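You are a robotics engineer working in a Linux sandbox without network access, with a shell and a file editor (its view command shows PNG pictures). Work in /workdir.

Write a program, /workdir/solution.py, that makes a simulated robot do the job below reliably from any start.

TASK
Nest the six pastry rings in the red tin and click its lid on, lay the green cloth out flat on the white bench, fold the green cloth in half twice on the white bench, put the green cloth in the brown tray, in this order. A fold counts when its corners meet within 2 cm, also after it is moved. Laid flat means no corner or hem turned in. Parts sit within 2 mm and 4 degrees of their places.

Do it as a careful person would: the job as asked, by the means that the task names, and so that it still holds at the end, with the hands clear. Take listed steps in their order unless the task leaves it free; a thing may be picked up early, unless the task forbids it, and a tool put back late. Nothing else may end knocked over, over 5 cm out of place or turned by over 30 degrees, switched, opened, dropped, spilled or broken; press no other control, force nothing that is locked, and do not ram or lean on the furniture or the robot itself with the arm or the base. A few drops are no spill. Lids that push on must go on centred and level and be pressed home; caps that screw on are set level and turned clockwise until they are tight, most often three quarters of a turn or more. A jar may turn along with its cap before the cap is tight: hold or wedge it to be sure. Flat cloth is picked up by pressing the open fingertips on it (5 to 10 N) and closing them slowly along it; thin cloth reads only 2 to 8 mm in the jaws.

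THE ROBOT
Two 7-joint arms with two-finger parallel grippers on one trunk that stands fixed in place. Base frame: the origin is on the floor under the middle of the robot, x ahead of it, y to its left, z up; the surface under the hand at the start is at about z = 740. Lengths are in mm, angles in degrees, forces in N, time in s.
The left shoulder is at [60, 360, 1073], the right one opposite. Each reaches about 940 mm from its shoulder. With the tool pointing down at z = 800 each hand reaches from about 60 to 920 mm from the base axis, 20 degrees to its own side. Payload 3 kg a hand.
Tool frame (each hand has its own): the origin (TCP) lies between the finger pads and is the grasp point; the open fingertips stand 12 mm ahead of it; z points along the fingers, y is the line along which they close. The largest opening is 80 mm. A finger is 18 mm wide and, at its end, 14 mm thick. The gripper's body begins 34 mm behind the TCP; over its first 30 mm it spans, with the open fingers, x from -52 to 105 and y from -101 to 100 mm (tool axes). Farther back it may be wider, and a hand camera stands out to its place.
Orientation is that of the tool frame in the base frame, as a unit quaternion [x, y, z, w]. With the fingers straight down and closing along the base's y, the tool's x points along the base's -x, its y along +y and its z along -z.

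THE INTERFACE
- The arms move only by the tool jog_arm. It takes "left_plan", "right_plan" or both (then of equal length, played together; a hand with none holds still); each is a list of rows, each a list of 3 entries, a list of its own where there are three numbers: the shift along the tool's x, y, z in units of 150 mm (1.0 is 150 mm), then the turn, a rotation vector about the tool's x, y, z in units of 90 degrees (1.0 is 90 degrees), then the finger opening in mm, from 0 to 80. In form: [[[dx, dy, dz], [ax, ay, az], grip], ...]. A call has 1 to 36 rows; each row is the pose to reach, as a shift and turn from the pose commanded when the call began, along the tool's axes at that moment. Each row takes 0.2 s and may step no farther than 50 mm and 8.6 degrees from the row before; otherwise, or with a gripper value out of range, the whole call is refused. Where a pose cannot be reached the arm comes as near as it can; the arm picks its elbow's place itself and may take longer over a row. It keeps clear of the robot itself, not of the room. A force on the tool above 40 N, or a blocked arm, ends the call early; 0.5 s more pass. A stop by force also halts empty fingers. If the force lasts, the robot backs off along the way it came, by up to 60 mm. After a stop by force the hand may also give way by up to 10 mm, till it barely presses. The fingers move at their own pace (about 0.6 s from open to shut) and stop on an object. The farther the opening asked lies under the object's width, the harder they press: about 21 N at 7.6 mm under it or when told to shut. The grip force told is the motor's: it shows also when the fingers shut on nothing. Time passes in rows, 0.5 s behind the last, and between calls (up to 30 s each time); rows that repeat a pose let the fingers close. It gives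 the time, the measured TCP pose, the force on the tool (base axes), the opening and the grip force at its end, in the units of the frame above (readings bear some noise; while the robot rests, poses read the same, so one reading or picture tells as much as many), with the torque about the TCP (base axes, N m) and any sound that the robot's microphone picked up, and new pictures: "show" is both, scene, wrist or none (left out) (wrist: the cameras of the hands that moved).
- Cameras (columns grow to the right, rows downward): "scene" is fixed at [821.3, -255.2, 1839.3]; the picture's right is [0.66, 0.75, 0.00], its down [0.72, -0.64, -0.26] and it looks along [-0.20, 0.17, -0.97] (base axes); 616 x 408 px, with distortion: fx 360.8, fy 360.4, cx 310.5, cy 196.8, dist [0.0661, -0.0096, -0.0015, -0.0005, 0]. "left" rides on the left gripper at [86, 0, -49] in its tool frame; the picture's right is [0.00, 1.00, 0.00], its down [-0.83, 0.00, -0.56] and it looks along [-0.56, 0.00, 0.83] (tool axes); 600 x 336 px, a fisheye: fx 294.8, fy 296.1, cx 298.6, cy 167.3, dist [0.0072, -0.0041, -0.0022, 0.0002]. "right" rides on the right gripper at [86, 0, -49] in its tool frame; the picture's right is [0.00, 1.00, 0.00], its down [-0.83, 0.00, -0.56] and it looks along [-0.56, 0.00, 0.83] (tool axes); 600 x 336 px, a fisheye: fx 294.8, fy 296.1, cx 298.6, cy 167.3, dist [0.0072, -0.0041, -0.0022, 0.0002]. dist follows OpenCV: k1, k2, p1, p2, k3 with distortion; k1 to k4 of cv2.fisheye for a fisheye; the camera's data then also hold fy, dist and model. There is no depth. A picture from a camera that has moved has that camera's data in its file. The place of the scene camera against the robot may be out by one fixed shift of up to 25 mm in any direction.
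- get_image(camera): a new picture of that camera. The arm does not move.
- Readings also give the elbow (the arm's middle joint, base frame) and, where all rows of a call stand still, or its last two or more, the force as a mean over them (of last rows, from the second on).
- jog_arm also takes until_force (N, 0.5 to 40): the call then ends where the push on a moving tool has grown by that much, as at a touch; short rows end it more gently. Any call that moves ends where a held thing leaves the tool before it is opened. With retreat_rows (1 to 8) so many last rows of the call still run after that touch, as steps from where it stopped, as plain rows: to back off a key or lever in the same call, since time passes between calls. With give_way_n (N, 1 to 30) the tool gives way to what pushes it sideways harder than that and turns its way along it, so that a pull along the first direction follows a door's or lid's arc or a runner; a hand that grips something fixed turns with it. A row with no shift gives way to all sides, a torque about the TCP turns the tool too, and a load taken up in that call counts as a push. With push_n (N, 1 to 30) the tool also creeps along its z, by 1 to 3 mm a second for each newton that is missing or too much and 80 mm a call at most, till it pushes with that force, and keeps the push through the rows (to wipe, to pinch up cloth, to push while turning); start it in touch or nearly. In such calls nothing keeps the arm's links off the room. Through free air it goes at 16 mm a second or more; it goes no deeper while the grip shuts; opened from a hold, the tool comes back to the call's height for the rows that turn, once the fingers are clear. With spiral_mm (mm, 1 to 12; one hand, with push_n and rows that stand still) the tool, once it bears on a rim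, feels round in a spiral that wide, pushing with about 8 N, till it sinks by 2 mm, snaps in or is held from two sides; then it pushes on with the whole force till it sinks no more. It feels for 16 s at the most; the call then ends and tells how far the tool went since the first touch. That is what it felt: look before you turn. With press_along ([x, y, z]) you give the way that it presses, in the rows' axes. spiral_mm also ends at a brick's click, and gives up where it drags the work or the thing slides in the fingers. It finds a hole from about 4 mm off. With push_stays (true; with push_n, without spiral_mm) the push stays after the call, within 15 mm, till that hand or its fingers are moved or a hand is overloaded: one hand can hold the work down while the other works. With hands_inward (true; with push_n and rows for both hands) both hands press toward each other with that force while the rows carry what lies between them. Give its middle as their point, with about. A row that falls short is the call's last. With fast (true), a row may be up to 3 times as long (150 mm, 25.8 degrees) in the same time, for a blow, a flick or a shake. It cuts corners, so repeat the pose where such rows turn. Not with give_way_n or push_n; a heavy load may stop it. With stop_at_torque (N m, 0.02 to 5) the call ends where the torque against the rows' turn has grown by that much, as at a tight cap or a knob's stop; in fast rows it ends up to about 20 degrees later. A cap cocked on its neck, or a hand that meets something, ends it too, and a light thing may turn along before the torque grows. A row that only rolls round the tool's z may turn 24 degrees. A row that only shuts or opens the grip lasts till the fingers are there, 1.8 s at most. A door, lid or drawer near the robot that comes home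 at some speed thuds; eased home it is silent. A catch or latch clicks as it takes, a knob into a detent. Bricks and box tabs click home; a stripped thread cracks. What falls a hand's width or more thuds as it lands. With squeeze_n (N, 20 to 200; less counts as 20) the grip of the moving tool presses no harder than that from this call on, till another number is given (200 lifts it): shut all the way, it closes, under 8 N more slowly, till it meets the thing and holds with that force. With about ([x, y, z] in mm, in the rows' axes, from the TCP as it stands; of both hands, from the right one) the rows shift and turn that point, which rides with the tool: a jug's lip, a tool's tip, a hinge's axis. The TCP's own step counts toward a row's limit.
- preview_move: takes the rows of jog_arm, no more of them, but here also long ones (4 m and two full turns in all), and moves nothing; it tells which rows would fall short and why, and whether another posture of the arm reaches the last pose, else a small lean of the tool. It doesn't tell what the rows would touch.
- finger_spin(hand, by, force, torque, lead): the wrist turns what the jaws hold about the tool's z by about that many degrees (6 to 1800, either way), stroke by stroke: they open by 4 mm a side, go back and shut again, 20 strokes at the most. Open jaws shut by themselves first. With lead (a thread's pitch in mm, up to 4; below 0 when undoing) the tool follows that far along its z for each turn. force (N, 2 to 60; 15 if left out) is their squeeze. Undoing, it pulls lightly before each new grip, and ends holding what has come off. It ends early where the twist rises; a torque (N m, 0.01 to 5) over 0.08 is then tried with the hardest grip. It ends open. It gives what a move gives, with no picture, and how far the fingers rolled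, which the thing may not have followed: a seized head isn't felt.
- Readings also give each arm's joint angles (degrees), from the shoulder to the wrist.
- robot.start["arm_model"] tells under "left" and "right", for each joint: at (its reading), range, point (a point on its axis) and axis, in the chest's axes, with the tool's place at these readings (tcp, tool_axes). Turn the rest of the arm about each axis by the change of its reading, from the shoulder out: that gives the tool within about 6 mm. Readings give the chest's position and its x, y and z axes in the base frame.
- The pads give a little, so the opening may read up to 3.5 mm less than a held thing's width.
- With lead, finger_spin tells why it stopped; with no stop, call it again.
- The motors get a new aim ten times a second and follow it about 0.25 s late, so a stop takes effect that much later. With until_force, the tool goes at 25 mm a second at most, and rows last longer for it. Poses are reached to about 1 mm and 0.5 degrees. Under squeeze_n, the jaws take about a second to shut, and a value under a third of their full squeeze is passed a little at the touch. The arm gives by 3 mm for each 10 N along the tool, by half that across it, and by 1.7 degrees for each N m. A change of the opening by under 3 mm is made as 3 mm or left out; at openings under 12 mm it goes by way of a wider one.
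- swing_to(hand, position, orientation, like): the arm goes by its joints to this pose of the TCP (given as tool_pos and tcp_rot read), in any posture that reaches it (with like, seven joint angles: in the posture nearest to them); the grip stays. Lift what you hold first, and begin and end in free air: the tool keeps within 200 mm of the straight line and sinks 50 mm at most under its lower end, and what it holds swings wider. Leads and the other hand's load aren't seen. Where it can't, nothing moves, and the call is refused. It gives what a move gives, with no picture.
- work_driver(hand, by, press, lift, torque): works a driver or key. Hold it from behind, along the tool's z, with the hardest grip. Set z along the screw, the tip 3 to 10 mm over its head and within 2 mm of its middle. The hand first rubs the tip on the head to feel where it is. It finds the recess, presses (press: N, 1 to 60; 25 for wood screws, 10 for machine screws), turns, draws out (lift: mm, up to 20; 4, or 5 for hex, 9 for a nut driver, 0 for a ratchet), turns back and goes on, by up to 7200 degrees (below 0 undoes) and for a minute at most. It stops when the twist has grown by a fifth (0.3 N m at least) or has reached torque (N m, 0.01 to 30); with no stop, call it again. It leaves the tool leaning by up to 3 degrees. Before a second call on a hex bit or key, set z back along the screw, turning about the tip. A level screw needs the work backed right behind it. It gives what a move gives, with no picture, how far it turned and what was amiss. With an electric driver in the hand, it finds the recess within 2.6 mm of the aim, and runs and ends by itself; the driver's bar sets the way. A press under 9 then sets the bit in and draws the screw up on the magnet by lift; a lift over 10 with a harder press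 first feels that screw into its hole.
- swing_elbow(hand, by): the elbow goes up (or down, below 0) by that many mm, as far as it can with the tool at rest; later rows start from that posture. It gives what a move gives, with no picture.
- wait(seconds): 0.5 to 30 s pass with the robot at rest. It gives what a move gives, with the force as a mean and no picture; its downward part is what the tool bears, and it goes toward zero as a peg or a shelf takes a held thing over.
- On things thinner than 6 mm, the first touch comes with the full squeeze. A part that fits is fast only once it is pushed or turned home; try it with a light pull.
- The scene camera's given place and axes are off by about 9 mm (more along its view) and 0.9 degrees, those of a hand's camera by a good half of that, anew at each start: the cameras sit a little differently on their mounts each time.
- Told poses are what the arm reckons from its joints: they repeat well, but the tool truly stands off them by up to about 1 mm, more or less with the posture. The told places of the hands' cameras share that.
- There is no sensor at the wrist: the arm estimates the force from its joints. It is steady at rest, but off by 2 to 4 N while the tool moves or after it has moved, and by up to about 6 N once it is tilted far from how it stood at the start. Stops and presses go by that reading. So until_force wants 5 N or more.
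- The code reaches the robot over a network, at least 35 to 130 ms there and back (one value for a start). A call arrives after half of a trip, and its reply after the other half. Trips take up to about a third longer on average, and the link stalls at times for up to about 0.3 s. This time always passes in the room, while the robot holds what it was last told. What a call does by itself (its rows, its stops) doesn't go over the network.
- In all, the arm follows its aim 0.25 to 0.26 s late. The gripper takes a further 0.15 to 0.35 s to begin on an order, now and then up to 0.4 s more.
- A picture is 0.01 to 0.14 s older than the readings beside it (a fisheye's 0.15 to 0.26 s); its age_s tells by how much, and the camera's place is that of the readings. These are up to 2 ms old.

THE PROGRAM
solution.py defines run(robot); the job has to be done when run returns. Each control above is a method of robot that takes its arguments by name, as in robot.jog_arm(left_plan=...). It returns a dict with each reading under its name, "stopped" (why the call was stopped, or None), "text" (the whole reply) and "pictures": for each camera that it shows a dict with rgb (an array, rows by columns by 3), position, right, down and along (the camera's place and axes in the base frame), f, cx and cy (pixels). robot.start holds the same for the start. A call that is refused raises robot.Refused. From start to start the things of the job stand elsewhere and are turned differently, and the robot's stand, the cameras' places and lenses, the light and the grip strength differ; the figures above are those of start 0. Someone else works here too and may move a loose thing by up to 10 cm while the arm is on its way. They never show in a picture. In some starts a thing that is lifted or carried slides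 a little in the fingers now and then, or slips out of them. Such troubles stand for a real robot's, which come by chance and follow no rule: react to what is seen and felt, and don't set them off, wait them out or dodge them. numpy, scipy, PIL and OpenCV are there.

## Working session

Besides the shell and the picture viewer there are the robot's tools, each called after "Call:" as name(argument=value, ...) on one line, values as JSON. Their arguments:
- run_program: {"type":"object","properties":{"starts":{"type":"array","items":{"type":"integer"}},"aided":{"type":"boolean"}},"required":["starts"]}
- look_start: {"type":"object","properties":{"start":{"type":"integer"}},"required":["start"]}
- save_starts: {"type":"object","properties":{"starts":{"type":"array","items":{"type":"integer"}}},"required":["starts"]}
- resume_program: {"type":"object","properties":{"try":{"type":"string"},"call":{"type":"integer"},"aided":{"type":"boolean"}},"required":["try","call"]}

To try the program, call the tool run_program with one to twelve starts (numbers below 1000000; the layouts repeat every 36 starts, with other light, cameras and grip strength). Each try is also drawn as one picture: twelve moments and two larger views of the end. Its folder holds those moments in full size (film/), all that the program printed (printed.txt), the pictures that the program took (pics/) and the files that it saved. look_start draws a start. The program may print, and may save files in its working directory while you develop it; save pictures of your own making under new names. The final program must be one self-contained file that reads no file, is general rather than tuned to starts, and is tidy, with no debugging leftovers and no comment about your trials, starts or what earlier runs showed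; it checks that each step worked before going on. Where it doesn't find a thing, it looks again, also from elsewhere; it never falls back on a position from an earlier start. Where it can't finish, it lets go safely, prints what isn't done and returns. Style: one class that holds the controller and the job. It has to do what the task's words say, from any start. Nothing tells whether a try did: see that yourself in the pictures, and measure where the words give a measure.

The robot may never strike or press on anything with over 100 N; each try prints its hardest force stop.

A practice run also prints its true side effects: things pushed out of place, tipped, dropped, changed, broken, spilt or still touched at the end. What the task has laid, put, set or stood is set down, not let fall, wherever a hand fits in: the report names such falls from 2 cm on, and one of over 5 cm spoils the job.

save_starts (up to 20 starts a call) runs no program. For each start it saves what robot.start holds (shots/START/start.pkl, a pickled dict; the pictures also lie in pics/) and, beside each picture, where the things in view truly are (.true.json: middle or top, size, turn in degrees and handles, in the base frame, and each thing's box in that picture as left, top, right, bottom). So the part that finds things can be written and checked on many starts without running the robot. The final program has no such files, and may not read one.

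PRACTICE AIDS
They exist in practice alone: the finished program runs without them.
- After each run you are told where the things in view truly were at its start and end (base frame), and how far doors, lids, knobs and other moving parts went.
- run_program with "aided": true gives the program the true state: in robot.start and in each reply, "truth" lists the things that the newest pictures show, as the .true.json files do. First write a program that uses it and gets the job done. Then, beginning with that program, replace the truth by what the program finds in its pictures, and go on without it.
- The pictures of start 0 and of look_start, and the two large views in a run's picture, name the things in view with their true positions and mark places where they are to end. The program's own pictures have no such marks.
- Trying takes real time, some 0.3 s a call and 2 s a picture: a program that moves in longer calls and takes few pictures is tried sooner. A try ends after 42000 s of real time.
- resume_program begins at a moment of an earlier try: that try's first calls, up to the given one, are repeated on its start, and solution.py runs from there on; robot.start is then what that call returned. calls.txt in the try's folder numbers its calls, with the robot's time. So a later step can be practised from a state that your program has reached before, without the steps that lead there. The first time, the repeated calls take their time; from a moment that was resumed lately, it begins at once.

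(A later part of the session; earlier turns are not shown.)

```bash
cd /workdir && cat src/10_head.py src/70_fold.py
```

```text
"""Nest the pastry rings, close the tin, then spread, fold and stow the cloth.

Lengths are in mm and angles in degrees, in the robot's base frame.  A pose is
[x, y, z, yaw, tilt, roll]: all angles zero is the tool pointing down with its
camera on the robot's side, and a positive tilt raises the camera's side.
"""
from collections import namedtuple
from itertools import permutations
from types import SimpleNamespace

import cv2
import numpy as np
from scipy.ndimage import gaussian_filter1d, minimum_filter1d
from scipy.optimize import least_squares
from scipy.spatial.transform import Rotation

LEFT, RIGHT = "left", "right"
HANDS = (LEFT, RIGHT)
SIDE = {LEFT: 1, RIGHT: -1}
OTHER = {LEFT: RIGHT, RIGHT: LEFT}
DOWN = np.diag([-1.0, 1.0, -1.0])
UP = np.array([0.0, 0.0, 1.0])

BENCH_Z = 740.0
TIP = 12.0                  # fingertips ahead of the TCP
CAMERA = np.array([86.0, 0.0, -49.0])       # a hand's camera, in its tool frame
TILTS = (0, 10, 19, 27)     # a leaning hand reaches farther
TIN_FLOOR = 3.0
LID_SEAT = 10.0             # the closed lid's lower edge above the bench
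KNOB_TOP = 49.0
KNOB = 22.0
SAFE_Z = 880.0              # a hand at this height clears all that lies on the bench

LENGTH, BREADTH = 490.0, 350.0      # of the cloth
DIAGONAL = float(np.hypot(LENGTH, BREADTH))
PRESS_Z = BENCH_Z + TIP     # the TCP when the fingertips touch the bench
CORNER_DEPTH = 34.0         # how far from its tip a corner is pinched
INSET = CORNER_DEPTH / np.sqrt(2)       # and how far that is from its hems
MARGIN = 11.0               # how far the lower layer stands out at one corner after the first fold
CORNER_OPENING = 46.0
LAYER = 2.0                 # the height that a layer of cloth adds
LEAST_GAP = 1.3             # between fingers that hold cloth
TRAY = (320.0, 250.0)
TRAY_FLOOR_Z, TRAY_RIM_Z = BENCH_Z + 4, BENCH_Z + 30

CELL = 2.0                  # maps of the bench: rows along x, columns along y
MAP_ORIGIN = np.array([150.0, -760.0])
MAP_SHAPE = (460, 720)

# Hue range and least saturation of each colour, after white balance.
COLOURS = {
    "teal": (168, 205, 0.25), "pink": (322, 352, 0.22), "orange": (11, 29, 0.42),
    "yellow": (33, 58, 0.30), "green": (95, 134, 0.20), "purple": (245, 290, 0.20),
    "red": (350, 370, 0.36), "brown": (0, 34, 0.19), "cloth": (115, 166, 0.17),
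}
# Colour, radius and height of the round things; for the tin, of its red band.
ROUND = {
    "teal": ("teal", 11.4, 30.0), "pink": ("pink", 14.8, 30.0),
    "orange": ("orange", 18.3, 30.0), "yellow": ("yellow", 21.8, 30.0),
    "green": ("green", 25.3, 30.0), "purple": ("purple", 28.8, 30.0),
    "lid": ("red", 36.4, 28.4), "tin": ("red", 36.1, 10.3),
}
RINGS = ("teal", "pink", "orange", "yellow", "green", "purple")

# Both hands at once: their middle, the heading of the line from the right hand to the left,
# their distance, how far each is turned toward the other, and how far both lean about the line.
Pair = namedtuple("Pair", "x y z line span left_toe right_toe pitch", defaults=(90.0, 90.0, 0.0))

# How an end of the cloth is pinched: how far from its hem the rear and the front finger stand, how far
# from the side both stand, and how far the hand leans so that both bear on layers of unequal height.
Grip = namedtuple("Grip", "rear front side pitch")
ONE_LAYER, OPEN_SIDE, CREASE_SIDE = Grip(13, 58, 14, 0), Grip(5, 66, 22, -2), Grip(13, 66, 15, 0)


class Failed(Exception):
    """A step of the job could not be done."""


# ---------------------------------------------------------------- geometry

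def unit(v):
    v = np.asarray(v, float)
    return v / np.maximum(np.linalg.norm(v, axis=-1, keepdims=True), 1e-9)


def heading(v):
    return float(np.degrees(np.arctan2(v[1], v[0])))


def direction(angle):
    return np.array([np.cos(np.radians(angle)), np.sin(np.radians(angle))])


def across(v):
    """The plane vector v turned a quarter turn to the left."""
    return np.array([-v[1], v[0]])


def wrap(angle, period=360.0):
    return (angle + period / 2) % period - period / 2


def pose_at(xy, z, yaw=0.0, tilt=0.0, roll=0.0):
    return np.array([xy[0], xy[1], z, yaw, tilt, roll], float)


def raised(pose, z):
    return np.r_[pose[:2], z, pose[3:]]


def shifted(pose, by):
    return pose + np.r_[by, np.zeros(6 - len(by))]


def tool_axes(pose):
    """The tool's axes in the base frame, as columns."""
    (sa, sb, sc), (ca, cb, cc) = np.sin(np.radians(pose[3:])), np.cos(np.radians(pose[3:]))
    return np.array([[ca * cb, ca * sb * sc - sa * cc, ca * sb * cc + sa * sc],
                     [sa * cb, sa * sb * sc + ca * cc, sa * sb * cc - ca * sc],
                     [-sb, cb * sc, cb * cc]]) @ DOWN


def turned(pose, pivot, angle):
    """A pose leaned by an angle about a level axis through its TCP."""
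    turn = Rotation.from_rotvec(np.r_[pivot, 0.0] * angle, degrees=True).as_matrix()
    yaw, tilt, roll = Rotation.from_matrix(turn @ tool_axes(pose) @ DOWN).as_euler("ZYX", degrees=True)
    return np.r_[pose[:3], pose[3] + wrap(yaw - pose[3]), tilt, roll]


def underside(pose):
    """The height of the lowest corner of the gripper's body."""
    body = np.array([[x, y, -34.0] for x in (-52, 105) for y in (-100, 100)])
    return pose[2] + (body @ tool_axes(pose)[2]).min()


# ---------------------------------------------------------------- pictures

def lens_angle(shot, theta):
    k, t2 = shot.dist, theta * theta
    return theta * (1 + t2 * (k[0] + t2 * (k[1] + t2 * (k[2] + t2 * k[3]))))


def project(shot, points):
    """Pixels at which a hand camera sees points."""
    local = (np.asarray(points, float) - shot.eye) @ shot.axes.T
    radial = np.maximum(np.hypot(local[..., 0], local[..., 1]), 1e-9)
    scale = lens_angle(shot, np.minimum(np.arctan2(radial, local[..., 2]), 1.6)) / radial
    return local[..., :2] * scale[..., None] * shot.focal + shot.centre


def unproject(shot, pixels, z):
    """Where the rays through pixels meet the level z."""
    plane = (np.asarray(pixels, float) - shot.centre) / shot.focal
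    seen = np.maximum(np.linalg.norm(plane, axis=-1), 1e-9)
    theta = seen
    for _ in range(4):
        theta = theta + seen - lens_angle(shot, theta)
    rays = np.concatenate([plane * (np.sin(theta) / seen)[..., None],
                           np.cos(theta)[..., None]], axis=-1) @ shot.axes
    return shot.eye + rays * ((z - shot.eye[2]) / np.minimum(rays[..., 2:], -1e-3))


def sample(image, pixels, outside=0.0):
    """An image's values at pixels, interpolated."""
    flat = np.asarray(pixels, np.float32).reshape(-1, 2)
    rows = np.resize(flat, (-(-len(flat) // 512), 512, 2))
    values = cv2.remap(image, rows, None, cv2.INTER_LINEAR,
                       borderMode=cv2.BORDER_CONSTANT, borderValue=outside)
    return values.ravel()[:len(flat)].reshape(np.shape(pixels)[:-1])


def correct_mount(shot, offset):
    """Applies a calibration: the mount's shift and turn, and how far blur moves an edge."""
    shot.eye = shot.told_eye + offset[:3] @ shot.told_axes
    shot.axes = Rotation.from_rotvec(offset[3:6], degrees=True).as_matrix() @ shot.told_axes
    shot.fringe = offset[6]


def bench_tint(rgb):
    """The colour cast of a picture that shows mostly bench."""
    pixels = rgb[20:240:4, 60:-60:4].reshape(-1, 3).astype(np.float32) + 1
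    pixels = pixels[pixels.mean(axis=1) > np.percentile(pixels.mean(axis=1), 55)]
    return np.median(pixels / pixels.mean(axis=1, keepdims=True), axis=0)


def make_shot(picture, hand, pose, gap, tint, offset):
    """A hand camera's picture, white-balanced, with its geometry and blind spots."""
    rgb = cv2.GaussianBlur(picture["rgb"].astype(np.float32), (0, 0), 0.7) / tint
    hsv = cv2.cvtColor((rgb / 255).astype(np.float32), cv2.COLOR_RGB2HSV)
    light = (picture["rgb"] / (255 * tint)).astype(np.float32) ** 2.2
    shot = SimpleNamespace(
        purity=cv2.GaussianBlur(np.ptp(light, axis=2), (0, 0), 0.7) * 400,
        hand=hand, pose=pose, hue=hsv[..., 0], saturation=hsv[..., 1],
        chroma=np.ptp(rgb, axis=2).astype(np.float32), grey=rgb.mean(axis=2).astype(np.float32),
        told_eye=np.array(picture["position"], float),
        told_axes=np.array([picture["right"], picture["down"], picture["along"]], float),
        focal=np.array([picture["f"], picture["fy"]]), dist=picture["dist"],
        centre=np.array([picture["cx"], picture["cy"]]), masks={}, lookups={})
    correct_mount(shot, offset)
    blind = np.zeros(shot.hue.shape, np.uint8)
    for side in (-1, 1):
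        finger = np.array([[x, side * (gap / 2 + y), z] for x in (-11, 11)
                           for y, z in ((0, 13), (15, 13), (0, -14), (20, -6), (42, -34))])
        hull = cv2.convexHull(project(shot, pose[:3] + finger @ tool_axes(pose).T).astype(np.int32))
        cv2.fillConvexPoly(blind, hull, 1)
    blind = cv2.dilate(blind, np.ones((3, 3), np.uint8), iterations=5 if offset.any() else 16)
    rows, columns = np.indices(blind.shape)
    blind[np.hypot(columns - shot.centre[0], rows - shot.centre[1]) > 305] = 1
    shot.visible = (1 - blind).astype(np.float32)
    return shot


def colour_mask(shot, colour):
    if colour not in shot.masks:
        low, high, saturation = COLOURS[colour]
        mask = ((shot.hue - low) % 360 < high - low) & (shot.saturation > saturation)
        shot.masks[colour] = (mask & (shot.chroma > 5)).astype(np.float32)
    return shot.masks[colour]


def to_cells(xy):
    """Map pixels (column, row) of places on the bench."""
    return ((np.asarray(xy)[..., :2] - MAP_ORIGIN) / CELL)[..., ::-1]


def to_bench(cells):
    return np.asarray(cells, float)[..., ::-1] * CELL + MAP_ORIGIN


def map_of(shot, image, z=BENCH_Z + 2):
    """An image of a shot, laid out on the bench's map."""
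    if z not in shot.lookups:
        xy = to_bench(np.indices(MAP_SHAPE)[::-1].transpose(1, 2, 0))
        shot.lookups[z] = project(shot, np.dstack([xy, np.full(MAP_SHAPE, z)])).astype(np.float32)
    return cv2.remap(image, shot.lookups[z], None, cv2.INTER_LINEAR)


def disc(size):
    return cv2.getStructuringElement(cv2.MORPH_ELLIPSE, (size, size))


# ---------------------------------------------------------------- round things

def label(name):
    return name + " ring" if name in RINGS else name


def width(name):
    """How wide a thing is where it is held."""
    return KNOB if name == "lid" else 2 * ROUND[name][1]


def hold_height(name):
    """The TCP above the foot of a held thing."""
    return 47.0 if name == "lid" else 32.0


def close_views(grasp):
    """Poses above a grasp, to either side, from which the camera sees the thing's wall well."""
    axes = tool_axes(grasp)
    behind = np.linalg.norm((axes @ CAMERA)[:2])
    aside = np.sqrt(max(0.0, (84 + 1.2 * grasp[4]) ** 2 - behind ** 2))
    return [shifted(grasp, side * axes[:, 1] + 48 * UP) for side in {-aside, aside}]


def sight(shot, point):
    """The level direction in which a camera sees a point."""
    return unit((point - shot.eye) * [1, 1, 0])


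def cross_bearings(shots, readings, point=None):
    """A vector, and the error along the line of sight that its readings in several shots share."""
    sights = [sight(shot, readings[0] if point is None else point) for shot in shots]
    terms = np.vstack([np.c_[np.eye(3), along] for along in sights])
    solution = np.linalg.lstsq(terms, np.ravel(readings), rcond=None)[0]
    return np.r_[solution[:2], readings[0][2]], solution[3]


def outline(shot, name, foot, axis=UP):
    """Points on a round thing's silhouette, from its foot, and their normals in the picture."""
    _, radius, height = ROUND[name]
    first = unit(np.cross(axis, [0.3, 1.0, 0.7]))
    angles = np.linspace(0, 2 * np.pi, 64, endpoint=False)[:, None]
    radial = np.cos(angles) * first + np.sin(angles) * np.cross(axis, first)
    view = shot.eye - foot
    along = view @ axis
    facing = radial @ view > radius
    on_foot = facing if along > 0 else ~facing
    on_top = ~facing if along > height else facing
    if 0 < along <= height:
        on_foot = on_top = facing
    if name == "tin":
        on_top = np.zeros_like(facing)
    nested = name in RINGS and abs(foot[2] - BENCH_Z - TIN_FLOOR) < 1e-6
    if nested:                              # the tin hides the lower part of the wall
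        on_foot = np.zeros_like(facing)
    points = [radial[on_foot] * radius, radial[on_top] * radius + axis * height]
    tangents = [np.cross(axis, radial[on_foot]), np.cross(axis, radial[on_top])]
    level = view - along * axis
    if np.linalg.norm(level) > radius + 1:
        cosine = radius / np.linalg.norm(level)
        steps = np.arange(17.5 if nested else 2.5, height - 1, 3.0)[:, None]
        for side in (-1, 1):
            edge = cosine * unit(level) + side * np.sqrt(1 - cosine ** 2) * np.cross(axis, unit(level))
            points.append(edge * radius + steps * axis)
            tangents.append(np.tile(axis, (len(steps), 1)))
    points, tangents = np.vstack(points), np.vstack(tangents)
    pixels = project(shot, foot + points)
    normals = unit(project(shot, foot + points + 0.2 * tangents) - pixels)[:, ::-1] * [1, -1]
    outward = pixels - project(shot, foot + axis * height / 2)
    return points, normals * np.sign((normals * outward).sum(axis=1))[:, None]


def find_edges(shot, name, foot, axis=UP, reach=4.0):
    """Pairs a thing's silhouette with the edges of its colour in the picture."""
    points, normals = outline(shot, name, foot, axis)
    if len(points) < 8:
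        return SimpleNamespace(points=points[:0], normals=normals[:0], pixels=normals[:0], seen=0)
    pixels = project(shot, foot + points)
    steps = np.arange(-reach - 3, reach + 3.1, 0.5)
    lines = pixels[:, None] + steps[:, None] * normals[:, None]
    seen = sample(shot.visible, lines[:, [len(steps) // 2 - 6, len(steps) // 2 + 6]]).min(axis=1) > 0.9
    total = np.cumsum(sample(colour_mask(shot, ROUND[name][0]), lines), axis=1)
    drop = (2 * total[:, 4:-4] - total[:, :-8] - total[:, 8:]) / 4
    best = np.argmax(drop - 0.02 * np.abs(steps[4:-4]), axis=1)
    rows = np.arange(len(points))
    chroma = sample(shot.purity, lines)
    window = np.clip(best[:, None] + np.arange(-1, 9), 0, len(steps) - 2)
    fall = np.maximum(chroma[rows[:, None], window] - chroma[rows[:, None], window + 1], 0) ** 2
    shift = ((steps[window] + 0.25) * fall).sum(axis=1) / np.maximum(fall.sum(axis=1), 1e-6)
    found = pixels + shift[:, None] * normals
    good = seen & (drop[rows, best] > 0.5) & (fall.sum(axis=1) > 0.02) & (sample(shot.visible, found) > 0.9)
    return SimpleNamespace(points=points[good], normals=normals[good], pixels=found[good],
                           seen=int(seen.sum()))


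def edge_errors(shot, edges, foot, turn=None):
    points = edges.points if turn is None else edges.points @ turn.T
    return ((project(shot, foot + points) - edges.pixels) * edges.normals).sum(axis=1) + shot.fringe


def fit_round(shot, name, foot, shifts=np.eye(3)[:2], axis=UP, hinges=(), reaches=(6, 3, 2)):
    """Fits a round thing's silhouette; it may shift along `shifts` and turn about `hinges`."""
    foot, count = np.array(foot, float), len(shifts)
    hinges = np.reshape(hinges, (-1, 3))
    # The last unknown swells the silhouette: light and shade move a colour's edge a little.
    stiffness = np.r_[np.full(count + len(hinges), 0.03), 4.0 if count == 3 or name == "tin" else 0.8]

    def turn(x):
        return Rotation.from_rotvec(x[count:-1] @ hinges, degrees=True).as_matrix()

    def errors(x):
        return np.r_[edge_errors(shot, edges, foot + x[:count] @ shifts, turn(x)) + x[-1], stiffness * x]

    for reach in reaches:
        edges = find_edges(shot, name, foot, axis, reach)
        if len(edges.points) < 10:
            return SimpleNamespace(foot=foot, axis=axis, match=0.0, count=0)
        result = least_squares(errors, np.zeros(len(stiffness)), loss="soft_l1", f_scale=0.4, max_nfev=15)
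        foot, axis = foot + result.x[:count] @ shifts, turn(result.x) @ axis
    pixel = np.linalg.norm(foot - shot.eye) / shot.focal[0]
    close = int((np.abs(result.fun[:len(edges.points)]) < max(1.1, 0.55 / pixel)).sum())
    match = close / max(edges.seen, 24) if abs(result.x[-1]) < 1.3 + 0.7 / pixel else 0.0
    return SimpleNamespace(foot=foot, axis=axis, match=match, count=close)


def detect_round(shot, name, z=BENCH_Z):
    """Fits of an upright round thing at the patches of its colour, the best first."""
    colour, radius, height = ROUND[name]
    mask = colour_mask(shot, colour)
    patches = cv2.dilate((mask * shot.visible).astype(np.uint8), np.ones((3, 3), np.uint8))
    _, _, stats, centres = cv2.connectedComponentsWithStats(patches)
    span = np.linspace(-1, 1, 21) * (radius + 15)
    grid = np.stack(np.meshgrid(span, span, [0.0]), axis=-1).reshape(-1, 3)
    fits = []
    for index in 1 + np.argsort(-stats[1:, cv2.CC_STAT_AREA])[:5]:
        guess = np.r_[unproject(shot, centres[index], z + height / 2)[:2], z]
        if stats[index, cv2.CC_STAT_AREA] < 30 or np.linalg.norm(guess - shot.eye) > 850:
            continue
        points, normals = outline(shot, name, guess)
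        if len(points) < 8:
            continue
        pixels = project(shot, guess + grid[:, None] + points[::2])
        margin = max(1.2, 0.6 * (span[1] - span[0]) * shot.focal[0] / np.linalg.norm(guess - shot.eye))
        score = (sample(mask, pixels - margin * normals[::2])
                 * (1 - sample(mask, pixels + margin * normals[::2], 1.0))).sum(axis=1)
        fit = fit_round(shot, name, guess + grid[np.argmax(score)], reaches=(3 * margin + 2, 3, 2))
        if name == "tin" and sample(mask, project(shot, fit.foot + 20 * UP)) > 0.5:
            continue
        if fit.match > 0.45:
            fits.append(fit)
    return sorted(fits, key=lambda fit: -fit.match)


def detect_lying(shot, name):
    """The best fit of a ring that lies on its side, or None."""
    colour, radius, height = ROUND[name]
    mask = (colour_mask(shot, colour) * shot.visible).astype(np.uint8)
    _, _, stats, centres = cv2.connectedComponentsWithStats(cv2.dilate(mask, np.ones((5, 5), np.uint8)))
    fits = []
    for index in 1 + np.argsort(-stats[1:, cv2.CC_STAT_AREA])[:2]:
        middle = unproject(shot, centres[index], BENCH_Z + radius)
        if stats[index, cv2.CC_STAT_AREA] > 80 and np.linalg.norm(middle - shot.eye) < 600:
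            for angle in range(0, 180, 20):
                axis = np.r_[direction(angle), 0.0]
                fits.append(fit_round(shot, name, middle - axis * height / 2, axis=axis, hinges=[UP],
                                      reaches=(12, 6, 3, 2)))
    return max((fit for fit in fits if fit.match > 0.65), key=lambda fit: fit.match, default=None)


def hide_round(shot, name, foot, axis):
    """Marks what a round thing covers in a picture as not visible."""
    hull = cv2.convexHull(project(shot, foot + outline(shot, name, foot, axis)[0]).astype(np.int32))
    cv2.fillConvexPoly(shot.visible, hull, 0.0)
    cv2.polylines(shot.visible, [hull], True, 0.0, 5)


def adjust_mounts(shots, places, offsets):
    """Refines the cameras' mounts and the things' places together, from many views."""
    names, hands = list(places), sorted({shot.hand for shot in shots})
    prior = np.tile([0.1] * 3 + [1.0] * 4, len(hands))
    x = np.r_[np.ravel([offsets[hand] for hand in hands]), np.ravel([places[n][:2] for n in names])]

    def unpack(x):
        mounts = dict(zip(hands, x[:len(prior)].reshape(-1, 7)))
        for shot in shots:
            correct_mount(shot, mounts[shot.hand])
        return mounts, {n: np.r_[xy, BENCH_Z] for n, xy in zip(names, x[len(prior):].reshape(-1, 2))}

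    def errors(x):
        feet = unpack(x)[1]
        return np.concatenate([edge_errors(shot, edges, feet[name]) for shot, name, edges in pairs]
                              + [prior * x[:len(prior)], 0.01 * (x - first)])

    for slack in (25, 6):
        feet, pairs, first = unpack(x)[1], [], x.copy()
        for shot in shots:
            for name in names:
                fit = fit_round(shot, name, feet[name], reaches=(12, 4, 2))
                if fit.match > 0.6 and name != "tin" and np.linalg.norm(fit.foot - feet[name]) < slack:
                    pairs.append((shot, name, find_edges(shot, name, fit.foot, reach=2)))
        result = least_squares(errors, x, loss="soft_l1", f_scale=0.5, max_nfev=30, x_scale="jac")
        x = result.x
    return unpack(x)

    # ------------------------------------------------------------ folding and stowing the cloth

    def end_poses(self, tips, line, grips, middles):
        """Poses on the bench for the corners at an end, with the hands' middles this far from its hem."""
        tilt, poses = splay(np.linalg.norm(tips[LEFT] - tips[RIGHT]) - 30), {}
        for hand in HANDS:
            way = inward(line, hand, 90)
            xy = tips[hand] + middles[hand] * direction(line - 90) + grips[hand].side * way
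            pose = turned(self.pinch_pose(hand, xy, heading(way), tilt), direction(line), grips[hand].pitch)
            poses[hand] = shifted(pose, TIP * (UP + tool_axes(pose)[:, 2]) * [-1, -1, 0])
        return poses

    def take_end(self, points, line, grips):
        """Pinches the rear end of the cloth at both sides; the front fingers stay where they are set."""
        tips, line = rear_corners(points, line)
        middles = {hand: (grips[hand].rear + grips[hand].front) / 2 for hand in HANDS}
        shots = self.hover(self.end_poses(tips, line, grips, middles), points,
                           {hand: float(grips[hand].front - grips[hand].rear) for hand in HANDS})
        tips = {hand: corner_near(shots[hand], tips[hand], inward(line, hand), 25).tip for hand in HANDS}
        line = pair_between(tips[LEFT], tips[RIGHT], line).line
        self.pinch(self.end_poses(tips, line, grips, middles), dict.fromkeys(HANDS, direction(line - 90)))
        self.carry_cloth(ahead(self.as_held(Pair(0, 0, 0, line, 0)), 15, PRESS_Z + 60), speed=100)

    def fold(self, points, line, hem, length, grips, shifts, guide):
        """Hangs the cloth from one end, lays the other end down at a place and brings the held one onto it.

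        The held corners stay the same side up throughout, so that they come to lie flat.  Each is
        shifted, forward and to the left, against the corner under it.  The guide's corner counts most.
        """
        self.take_end(points, line, grips)
        span, inset = self.as_held(hem).span, grips[guide].front - 2
        hem, hang, half = hem._replace(span=span), length - inset + 8, length / 2
        self.carry_cloth(ahead(hem, -60, BENCH_Z + hang + 45), speed=170, dwell=5)
        self.carry_cloth(ahead(hem, -60, BENCH_Z + hang + 22), ahead(hem, 105, BENCH_Z + hang - 45),
                         ahead(hem, half + 25, BENCH_Z + hang - half + 35), speed=120, dwell=3)
        tips = {hand: hem[:2] - (span / 2 + grips[hand].side) * inward(hem.line, hand, 90) for hand in HANDS}

        def seen(hand, reach):
            return corner_near(self.shoot(hand), tips[hand], inward(hem.line, hand), reach, BENCH_Z + 3).tip

        def end_at(line):
            axes = np.array([direction(line - 90), direction(line)])
            return {hand: tips[hand] + shifts[hand] @ axes for hand in HANDS}

        def end_poses():
            line = pair_between(tips[LEFT], tips[RIGHT], hem.line).line
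            poses = self.end_poses(end_at(line), line, grips, dict.fromkeys(HANDS, inset))
            apart = (poses[OTHER[guide]] - poses[guide])[:2]
            poses[OTHER[guide]][:2] = poses[guide][:2] + unit(apart) * min(np.linalg.norm(apart), span + 1)
            return poses, direction(line - 90)

        def approach(*steps, **options):
            poses, forward = end_poses()
            self.check_hold(HANDS, self.move({hand: [shifted(pose, np.r_[distance * forward, height])
                                                     for distance, height in steps] for hand, pose in poses.items()}, **options))
            self.dbg()
            return forward

        error, run = seen(guide, 60) - tips[guide], half - inset - 5
        tips = {hand: tips[hand] + error for hand in HANDS}
        approach((run, run + 15), (run / 2, run / 2 + 10), (12, 32), speed=100, dwell=3)
        tips = {hand: seen(hand, 30) for hand in HANDS}
        forward = approach((0, 10), speed=50, dwell=1)
        self.cloth = np.array(ahead(hem, half / 2, 0)[:2])
        self.rub({hand: grips[hand].front - grips[hand].rear + 2.0 for hand in HANDS}, dict.fromkeys(HANDS, forward))
        self.dbg()
        if grips[guide] is OPEN_SIDE:
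            self.move({hand: [shifted(self.pose(hand), np.r_[-distance * forward, 6]) for distance in (0, 50)]
                       for hand in HANDS}, speed=50)
            self.dbg()
        self.lift_hands(HANDS)

    def fold_first(self, points):
        """Folds the flat cloth by its left end, and lays it aslant so that both hands can take it again.

        At the end that is taken next, the lower layer is left a margin for a finger to stand on.
        """
        hem = Pair(max(self.near_edge + 142, 560), min(self.left_edge - 330, 230), 0.0, 45.0, 0.0)
        self.fold(points, 0.0, hem, LENGTH, {LEFT: ONE_LAYER, RIGHT: ONE_LAYER},
                  {LEFT: [0, MARGIN], RIGHT: [0, MARGIN]}, RIGHT)

    def fold_second(self, points):
        """Folds the halved cloth by its nearer end, and lays it with its crease away from the robot."""
        hem = Pair(max(self.near_edge + 18, 400), 0.0, 0.0, 90.0, 0.0)
        self.fold(points, 135.0, hem, BREADTH, {LEFT: OPEN_SIDE, RIGHT: CREASE_SIDE},
                  {LEFT: [0, 0], RIGHT: [0, 0]}, LEFT)

    def stow(self, points):
        """Takes the folded cloth by its far crease and draws it over the rim into the tray, which stands beyond."""
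        tips, line = rear_corners(points, 270.0)
        tips, line = {hand: tips[OTHER[hand]] for hand in HANDS}, line - 180
        opening, inside = 36.0, 25.0

        def at_crease():
            crease = pair_between(tips[LEFT], tips[RIGHT], line)
            return crease._replace(span=crease.span - 70, pitch=self.scoop_pitch)

        shots = self.hover(self.pair_poses(ahead(at_crease(), opening / 2 - inside, 0)._replace(pitch=0)), points,
                           dict.fromkeys(HANDS, opening))
        tips = {hand: corner_near(shots[hand], tips[hand], inward(line + 180, OTHER[hand]), 25, BENCH_Z + 8).tip
                for hand in HANDS}
        self.pinch(self.pair_poses(ahead(at_crease(), opening / 2 - inside - 2, 0)),
                   dict.fromkeys(HANDS, -direction(line - 90)))
        grasp = ahead(at_crease(), -inside, 0)._replace(pitch=0)
        self.carry_cloth(ahead(grasp, 8, TRAY_RIM_Z + 35), speed=60)
        end = ahead(Pair(*self.tray.middle, 0.0, self.tray.axis, grasp.span), BREADTH / 4 - inside + 4, 0)
        self.carry_cloth(ahead(end, -120, TRAY_RIM_Z + 35), ahead(end, -50, TRAY_RIM_Z + 20),
                         ahead(end, 0, TRAY_RIM_Z + 8), speed=70, dwell=2)
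        self.fingers(HANDS, 14, 26, 26)
        self.move({hand: [shifted(self.pose(hand), np.r_[12 * direction(end.line - 90), 8])] for hand in HANDS}, speed=40)
        self.lift_hands(HANDS)
        self.cloth = self.tray.middle
```

```bash
cd /workdir && cat src/60_cloth.py
```

```text
    # ------------------------------------------------------------ seeing the cloth

    def cloth_outline(self, shots):
        """The cloth's outline in some pictures, and the points at which their view cuts it off."""
        mask, seen = colour_map(shots, "cloth")
        mask[:, int(to_cells([0, self.left_edge - 15])[0]):] = 0
        points = border(mask)
        if points is None:
            return None, []
        clear = cv2.erode(seen.astype(np.uint8), disc(9)).astype(np.float32)
        return points, points[sample(clear, to_cells(points)) < 0.5]

    def see_cloth(self, height=450.0):
        """The whole outline of the cloth as it lies, with the hands off it."""
        spots = [self.cloth] + [self.work + [dx, dy] for dy in (0, -350, 300) for dx in (-100, 150)]
        for xy in spots:
            shots = []
            for _ in range(4):
                hand = RIGHT if xy[1] < 130 else LEFT
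                self.park(OTHER[hand])
                self.grip[hand] = 80.0
                shots.append(self.look_from(hand, self.view_pose(hand, xy, height)))
                points, cut = self.cloth_outline(shots)
                if points is None:
                    break
                self.cloth = points.mean(axis=0)
                if not len(cut) or len(shots) == 4:
                    return points
                xy = (self.cloth + nearest(cut, cut.mean(axis=0))) / 2
        raise Failed("the cloth is not found")

    def is_free(self, xy):
        """Whether fingers can press here: on the bench, clear of the tin and of the tray's rim."""
        return (xy[0] > self.near_edge + 10 and abs(depth_in(self.tray.corners, xy)) > 28
                and np.linalg.norm(xy - self.places["tin"][:2]) > 90)

    # ------------------------------------------------------------ handling the cloth

    def lean(self, hand, pose):
        """This pose, leaning no more than the arm's reach calls for."""
        pivot = across(direction(self.bearing(hand, pose)))
        poses = [turned(pose, pivot, -angle) for angle in (0, 8, 16, 24, 32, 40, -10, -20)]
        return max((pose for pose in poses if pose is poses[0] or underside(pose) > BENCH_Z + 14),
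                   key=lambda pose: min(self.slack(hand, pose), 18))

    def pinch_pose(self, hand, xy, yaw, best_tilt=0.0):
        """A pose within reach that has both fingertips on the bench, either side of a line along the yaw."""
        middle = self.bearing(hand, xy) - SIDE[hand] * 45
        yaw = middle + wrap(yaw - middle)
        return max((pose_at(xy, PRESS_Z, yaw, tilt) for tilt in (best_tilt, 0, 8, -8, 16, -15, 24)),
                   key=lambda pose: min(self.slack(hand, pose), self.slack(hand, raised(pose, 840)), 10))

    def corner_pose(self, hand, corner):
        return self.pinch_pose(hand, corner.tip + CORNER_DEPTH * corner.inward, heading(corner.inward))

    def pair_poses(self, pair):
        poses = {}
        for hand, toe in ((LEFT, pair.left_toe), (RIGHT, pair.right_toe)):
            xy = np.array(pair[:2]) + SIDE[hand] * pair.span / 2 * direction(pair.line)
            pose = pose_at(xy, pair.z, pair.line - 90 - SIDE[hand] * toe, splay(pair.span))
            poses[hand] = turned(pose, direction(pair.line), pair.pitch)
        return poses

    def as_held(self, like):
        """A pair like this one, but placed where the hands are."""
        left, right = self.pose(LEFT)[:3], self.pose(RIGHT)[:3]
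        return Pair(*(left + right) / 2, heading(left - right), np.linalg.norm((left - right)[:2]), *like[5:])

    def rub(self, openings, ways=None, force=7.5):
        """Presses the fingertips on the cloth and takes them slowly along it to these openings.

        Given a level direction for each, the hands follow it by half of what their fingers close,
        so that the rest of the cloth stays where it is.
        """
        def plan(hand):
            now = min(self.gap(hand), 80)
            gaps = [self.grip[hand]] * 3 + [*np.linspace(now, openings[hand], count)] + [openings[hand]] * 2
            way = np.r_[ways[hand] if ways else (0, 0), 0] @ tool_axes(self.pose(hand)) / 300
            return [[(way * (max(now, 4) - max(before, 4))).tolist(), [0, 0, 0], float(gap)]
                    for before, gap in zip([now] * 4 + gaps[3:], gaps)]

        for _ in range(4):
            count = 2 + int(max(abs(self.gap(hand) - openings[hand]) for hand in openings) / (4 if ways else 9))
            self.jog({hand: plan(hand) for hand in openings}, push_n=force)
            if not self.state["stopped"]:
                break
            self.grip.update({hand: min(self.gap(hand), 80) for hand in openings})
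        self.grip.update(openings)

    def touch_down(self, poses):
        """From above these poses, sets the open fingertips on the cloth."""
        def descend(height, **options):
            return self.move({hand: [raised(pose, PRESS_Z + height)] for hand, pose in poses.items()}, **options)

        if not descend(34, speed=150, dwell=2):
            raise Failed("the hands did not get to the cloth")
        if descend(12, until_force=8):
            descend(-4, speed=10, until_force=5)

    def pinch(self, poses, ways=None):
        self.touch_down(poses)
        self.rub({hand: 0.0 for hand in poses}, ways, 10.0 if ways else 7.5)
        if not all(LEAST_GAP < self.gap(hand) < 25 for hand in poses):
            self.move({hand: [shifted(self.pose(hand), 6 * UP)] for hand in poses}, speed=40)
            self.fingers(poses, 20, 40, 40)
            self.lift_hands(poses)
            raise Failed("a pinch missed the cloth")

    def pinch_with(self, hand, pose, clear=830.0):
        self.grip[hand] = CORNER_OPENING
        self.travel(hand, raised(pose, clear), z=clear)
        self.pinch({hand: pose})

    def hover(self, poses, points, openings):
        """Takes both hands above these poses, checks that the cloth still has this outline, and gives their pictures."""
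        apart = 70 * unit((poses[LEFT] - poses[RIGHT])[:2])
        for hand in sorted(HANDS, key=lambda hand: SIDE[hand] * self.pose(hand)[1]):
            self.grip[hand] = openings[hand]
            self.travel(hand, self.lean(hand, raised(shifted(poses[hand], SIDE[hand] * apart), 880)))
        self.move({hand: [raised(pose, 840)] for hand, pose in poses.items()}, dwell=2)
        shots = {hand: self.shoot(hand) for hand in HANDS}
        if any(has_moved(shot, points) for shot in shots.values()):
            raise Failed("the cloth has been moved")
        return shots

    def lift_hands(self, hands, by=70.0):
        self.move({hand: [self.lean(hand, shifted(self.pose(hand), by * UP))] for hand in hands}, speed=120)

    def check_hold(self, hands, arrived=True):
        if min(self.gap(hand) for hand in hands) < LEAST_GAP:
            raise Failed("the cloth slipped")
        if not arrived:
            raise Failed("the hands were held up")

    def move_pair(self, *pairs, **options):
        """Takes both hands through some pairs of poses; tells whether they got there."""
        stations = [self.as_held(pairs[0])]
        for pair in pairs:
            count = 1 + int(abs(pair.line - stations[-1].line) / 12)
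            stations += [Pair(*row) for row in np.linspace(stations[-1], pair, count + 1)[1:]]
        poses = [self.pair_poses(station) for station in stations[1:]]
        return self.move({hand: [self.lean(hand, pose[hand]) for pose in poses] for hand in HANDS}, **options)

    def carry_cloth(self, *pairs, stops=False, **options):
        self.check_hold(HANDS, self.move_pair(*pairs, **options) or stops)

    def stretch(self, pair, slack=25.0):
        """Goes to a pair's place and pulls the cloth taut, up to its span; gives the span then."""
        self.carry_cloth(pair._replace(span=min(self.as_held(pair).span, pair.span) - slack), dwell=2)
        self.carry_cloth(pair, speed=60, until_force=6, stops=True)
        return self.as_held(pair).span

    def lay(self, end, way, hang, run_up=95.0, floor=BENCH_Z):
        """Lays down what hangs this far from both hands, which go forward (1) or back (-1) to the end."""
        def before(distance, height, pitch=0.0):
            x, y = np.array(end[:2]) - way * distance * direction(end.line - 90)
            return end._replace(x=x, y=y, z=floor + height, pitch=pitch)

        self.carry_cloth(before(hang + run_up, hang + 45), speed=180, dwell=4)
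        self.carry_cloth(before(hang + run_up, hang + run_up / 4), before(hang - 55, hang - 42),
                         before(30, 45, end.pitch), before(0, TIP + 10, end.pitch), speed=120, dwell=1)
        self.cloth = np.array(before(hang / 2, 0)[:2])

    def smooth_corners(self):
        """Lets go of two corners with the fingertips on them, and strokes them outward."""
        poses = {hand: shifted(self.pinch_pose(hand, self.pose(hand)[:2], self.pose(hand)[3]), UP) for hand in HANDS}
        self.move({hand: [shifted(pose, 6 * UP), pose] for hand, pose in poses.items()}, speed=20)
        self.fingers(HANDS, 16, 32, 48, 48)
        self.move({hand: [shifted(pose, -14 * direction(pose[3]))] for hand, pose in poses.items()}, speed=30)
        self.lift_hands(HANDS)

    def put_down(self):
        """Lowers whatever cloth the hands hold onto the work place, and frees them."""
        hands = [hand for hand in HANDS if self.grip[hand] < 5 and self.gap(hand) > LEAST_GAP]
        empty = [hand for hand in HANDS if hand not in hands]
        if empty:
            self.fingers(empty, 40)
        if len(hands) == 1:
            self.park(empty[0])
        if hands:
            poses = {hand: self.pose(hand) for hand in hands}
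            shift = self.work - np.mean([pose[:2] for pose in poses.values()], axis=0)
            top = max(900, *(pose[2] for pose in poses.values()))
            self.move({hand: [self.lean(hand, pose_at(pose[:2] + by, z, pose[3]))
                              for by, z in ((0, top), (shift, top), (shift, 790))] for hand, pose in poses.items()})
            self.fingers(hands, 40, 40)
            self.cloth = self.work
        low = [hand for hand in HANDS if self.pose(hand)[2] < SAFE_Z]
        if low:
            self.lift_hands(low, 90)

    # ------------------------------------------------------------ spreading the cloth

    def trail(self, hand, length):
        """Hangs the cloth from a hand and lays its lower end out on the bench; gives where that should be."""
        side, middle = SIDE[hand], np.array([min(self.work[0], 580), np.clip(self.work[1], -35, 35)])

        def at(offset, height):
            return self.lean(hand, pose_at(middle + [0, side * offset], BENCH_Z + height, -side * 80))

        here = self.pose(hand)
        self.check_hold([hand], self.go(hand, self.lean(hand, raised(here, max(here[2], 860))),
                                        at(-150, length + 20), dwell=4))
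        self.check_hold([hand], self.go(hand, at(20, length - 130), at(0.93 * length - 150, 0.31 * length)))
        return middle - [0, side * 70]

    def take_tail(self, hand):
        """The other hand trails the cloth; this one pinches its free end, which is a corner."""
        length, away = DIAGONAL, np.array([0.0, SIDE[hand]])
        for _ in range(3):
            self.park(hand)
            expected = self.trail(OTHER[hand], length)
            self.grip[hand] = 80.0
            points = self.cloth_outline([self.look_from(hand, self.view_pose(hand, expected, 330))])[0]
            short = 300 if points is None else expected @ away - (points @ away).max()
            if short < 150:
                break
            length -= 0.7 * short
        else:
            raise Failed("the end of the cloth is not found")
        tip = points[np.argmax(points @ away)]
        ends = [corner for corner in find_corners(points) if (tip - corner.tip) @ away < 25
                and corner.inward @ away < -0.3] or [SimpleNamespace(tip=tip, inward=-away, flaw=0)]
        self.pinch_with(hand, self.corner_pose(hand, min(ends, key=lambda corner: corner.flaw - corner.tip @ away / 2)))

    def take_anywhere(self, points, attempt):
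        """Pinches the cloth at what looks most like a corner, later elsewhere; gives the hand."""
        middle = points.mean(axis=0)
        corners = sorted(find_corners(points), key=lambda corner: 4 * corner.flaw - np.linalg.norm(corner.tip - middle))
        spots = [(corner.tip + CORNER_DEPTH * corner.inward, heading(corner.inward)) for corner in corners[:3]]
        spots += [(xy, 0.0) for xy in (middle, *(points[::40] + middle) / 2) if depth_in(points, xy) > 20]
        options = []
        for xy, yaw in spots:
            hand = RIGHT if xy[1] < 40 else LEFT
            pose = max((self.pinch_pose(hand, xy, yaw + turn) for turn in (0, 180)),
                       key=lambda pose: min(self.slack(hand, pose), 40))
            if self.is_free(xy) and self.slack(hand, pose) > 5:
                options.append((hand, pose))
        if not options:
            raise Failed("the cloth is out of reach")
        hand, pose = options[attempt % len(options)]
        self.park(OTHER[hand])
        self.pinch_with(hand, pose, clear=860)
        return hand

    def lay_by_diagonal(self, hand):
        """From any hold, finds two opposite corners and lays the cloth down folded between them."""
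        end = Pair(self.work[0] - 150, self.work[1], 0.0, 90.0, DIAGONAL)
        for turn in range(4):
            hand = OTHER[hand]
            self.take_tail(hand)
            if turn:
                span = self.stretch(end._replace(x=self.work[0] + 100, z=BENCH_Z + 350))
                if span > DIAGONAL - 55:
                    self.lay(end._replace(span=span - 10), -1, 295)
                    return self.smooth_corners()
            pose = self.pose(OTHER[hand])
            beside = self.pose(hand)[:2] - [0, SIDE[hand] * 300]
            self.go(OTHER[hand], self.lean(OTHER[hand], pose_at(beside, self.pose(hand)[2] + 90, pose[3])))
            self.fingers([OTHER[hand]], 20, 40, 40)
            self.lift_hands([OTHER[hand]])
        raise Failed("the cloth is tangled")

    def choose_edge(self, points):
        """The long edge with the cleanest corners that no other layer lies across, or None."""
        edges = [edge for edge in long_edges(points) if edge.clean.flaw < 14 and all(
            self.is_free(pose[:2]) and self.slack(hand, pose) > 3
            for hand, pose in ((hand, self.corner_pose(hand, edge.corners[hand])) for hand in HANDS))]
        open_edges = [edge for edge in edges if edge.overhang < 30 or edge.seam is None]
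        if open_edges and area(points) > 0.6 * LENGTH * BREADTH:
            return min(open_edges, key=lambda edge: edge.flaw)
        edges = sorted((edge for edge in edges if edge.seam is not None), key=lambda edge: edge.flaw)[:2]
        if not edges or area(points) < 0.4 * LENGTH * BREADTH:
            return None
        spot = np.mean([edge.seam + 30 * edge.along for edge in edges], axis=0)
        hand = RIGHT if spot[1] < 60 else LEFT
        self.park(OTHER[hand])
        shots = [self.look_from(hand, self.view_pose(hand, spot, 170, yaw)) for yaw in (0, -SIDE[hand] * 165)]
        for edge in edges:
            edge.contrast = sum(seam_contrast(shot, edge.seam, edge.along) for shot in shots)
        edge = max(edges, key=lambda edge: edge.contrast)
        return edge if len(edges) > 1 or edge.contrast > 0.08 or edge.overhang < 70 else None

    def lay_by_edge(self, edge, points):
        """Hangs the cloth from the corners of a long edge and lays it out, the same side up."""
        poses = {hand: self.corner_pose(hand, edge.corners[hand]) for hand in HANDS}
        self.hover(poses, points, dict.fromkeys(HANDS, CORNER_OPENING))
        self.pinch(poses)
        self.lift_hands(HANDS, 90)
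        hang = BREADTH - 42
        toe = 90 + 45 * edge.way
        end = Pair(self.work[0] + edge.way * (BREADTH / 2 - INSET), self.work[1], 0.0, 90.0, LENGTH, toe, toe)
        span = self.stretch(end._replace(x=self.work[0] - edge.way * 100, z=BENCH_Z + hang + 60))
        self.lay(end._replace(span=span - 6), edge.way, hang)
        self.smooth_corners()

    def spread(self):
        """Works on the cloth until it lies flat; gives its outline."""
        in_a_row = misses = 0
        for _ in range(20):
            points = self.see_cloth()
            if lies_flat(points) and abs(fit_rectangle(points).axis) > 65:
                return points
            try:
                edge = self.choose_edge(points) if in_a_row < 5 else None
                in_a_row = 0 if edge is None else in_a_row + 1
                if edge is None:
                    self.lay_by_diagonal(self.take_anywhere(points, misses))
                else:
                    self.lay_by_edge(edge, points)
            except Failed:
                misses += 1
                self.put_down()
        raise Failed("the cloth does not come to lie flat")
```

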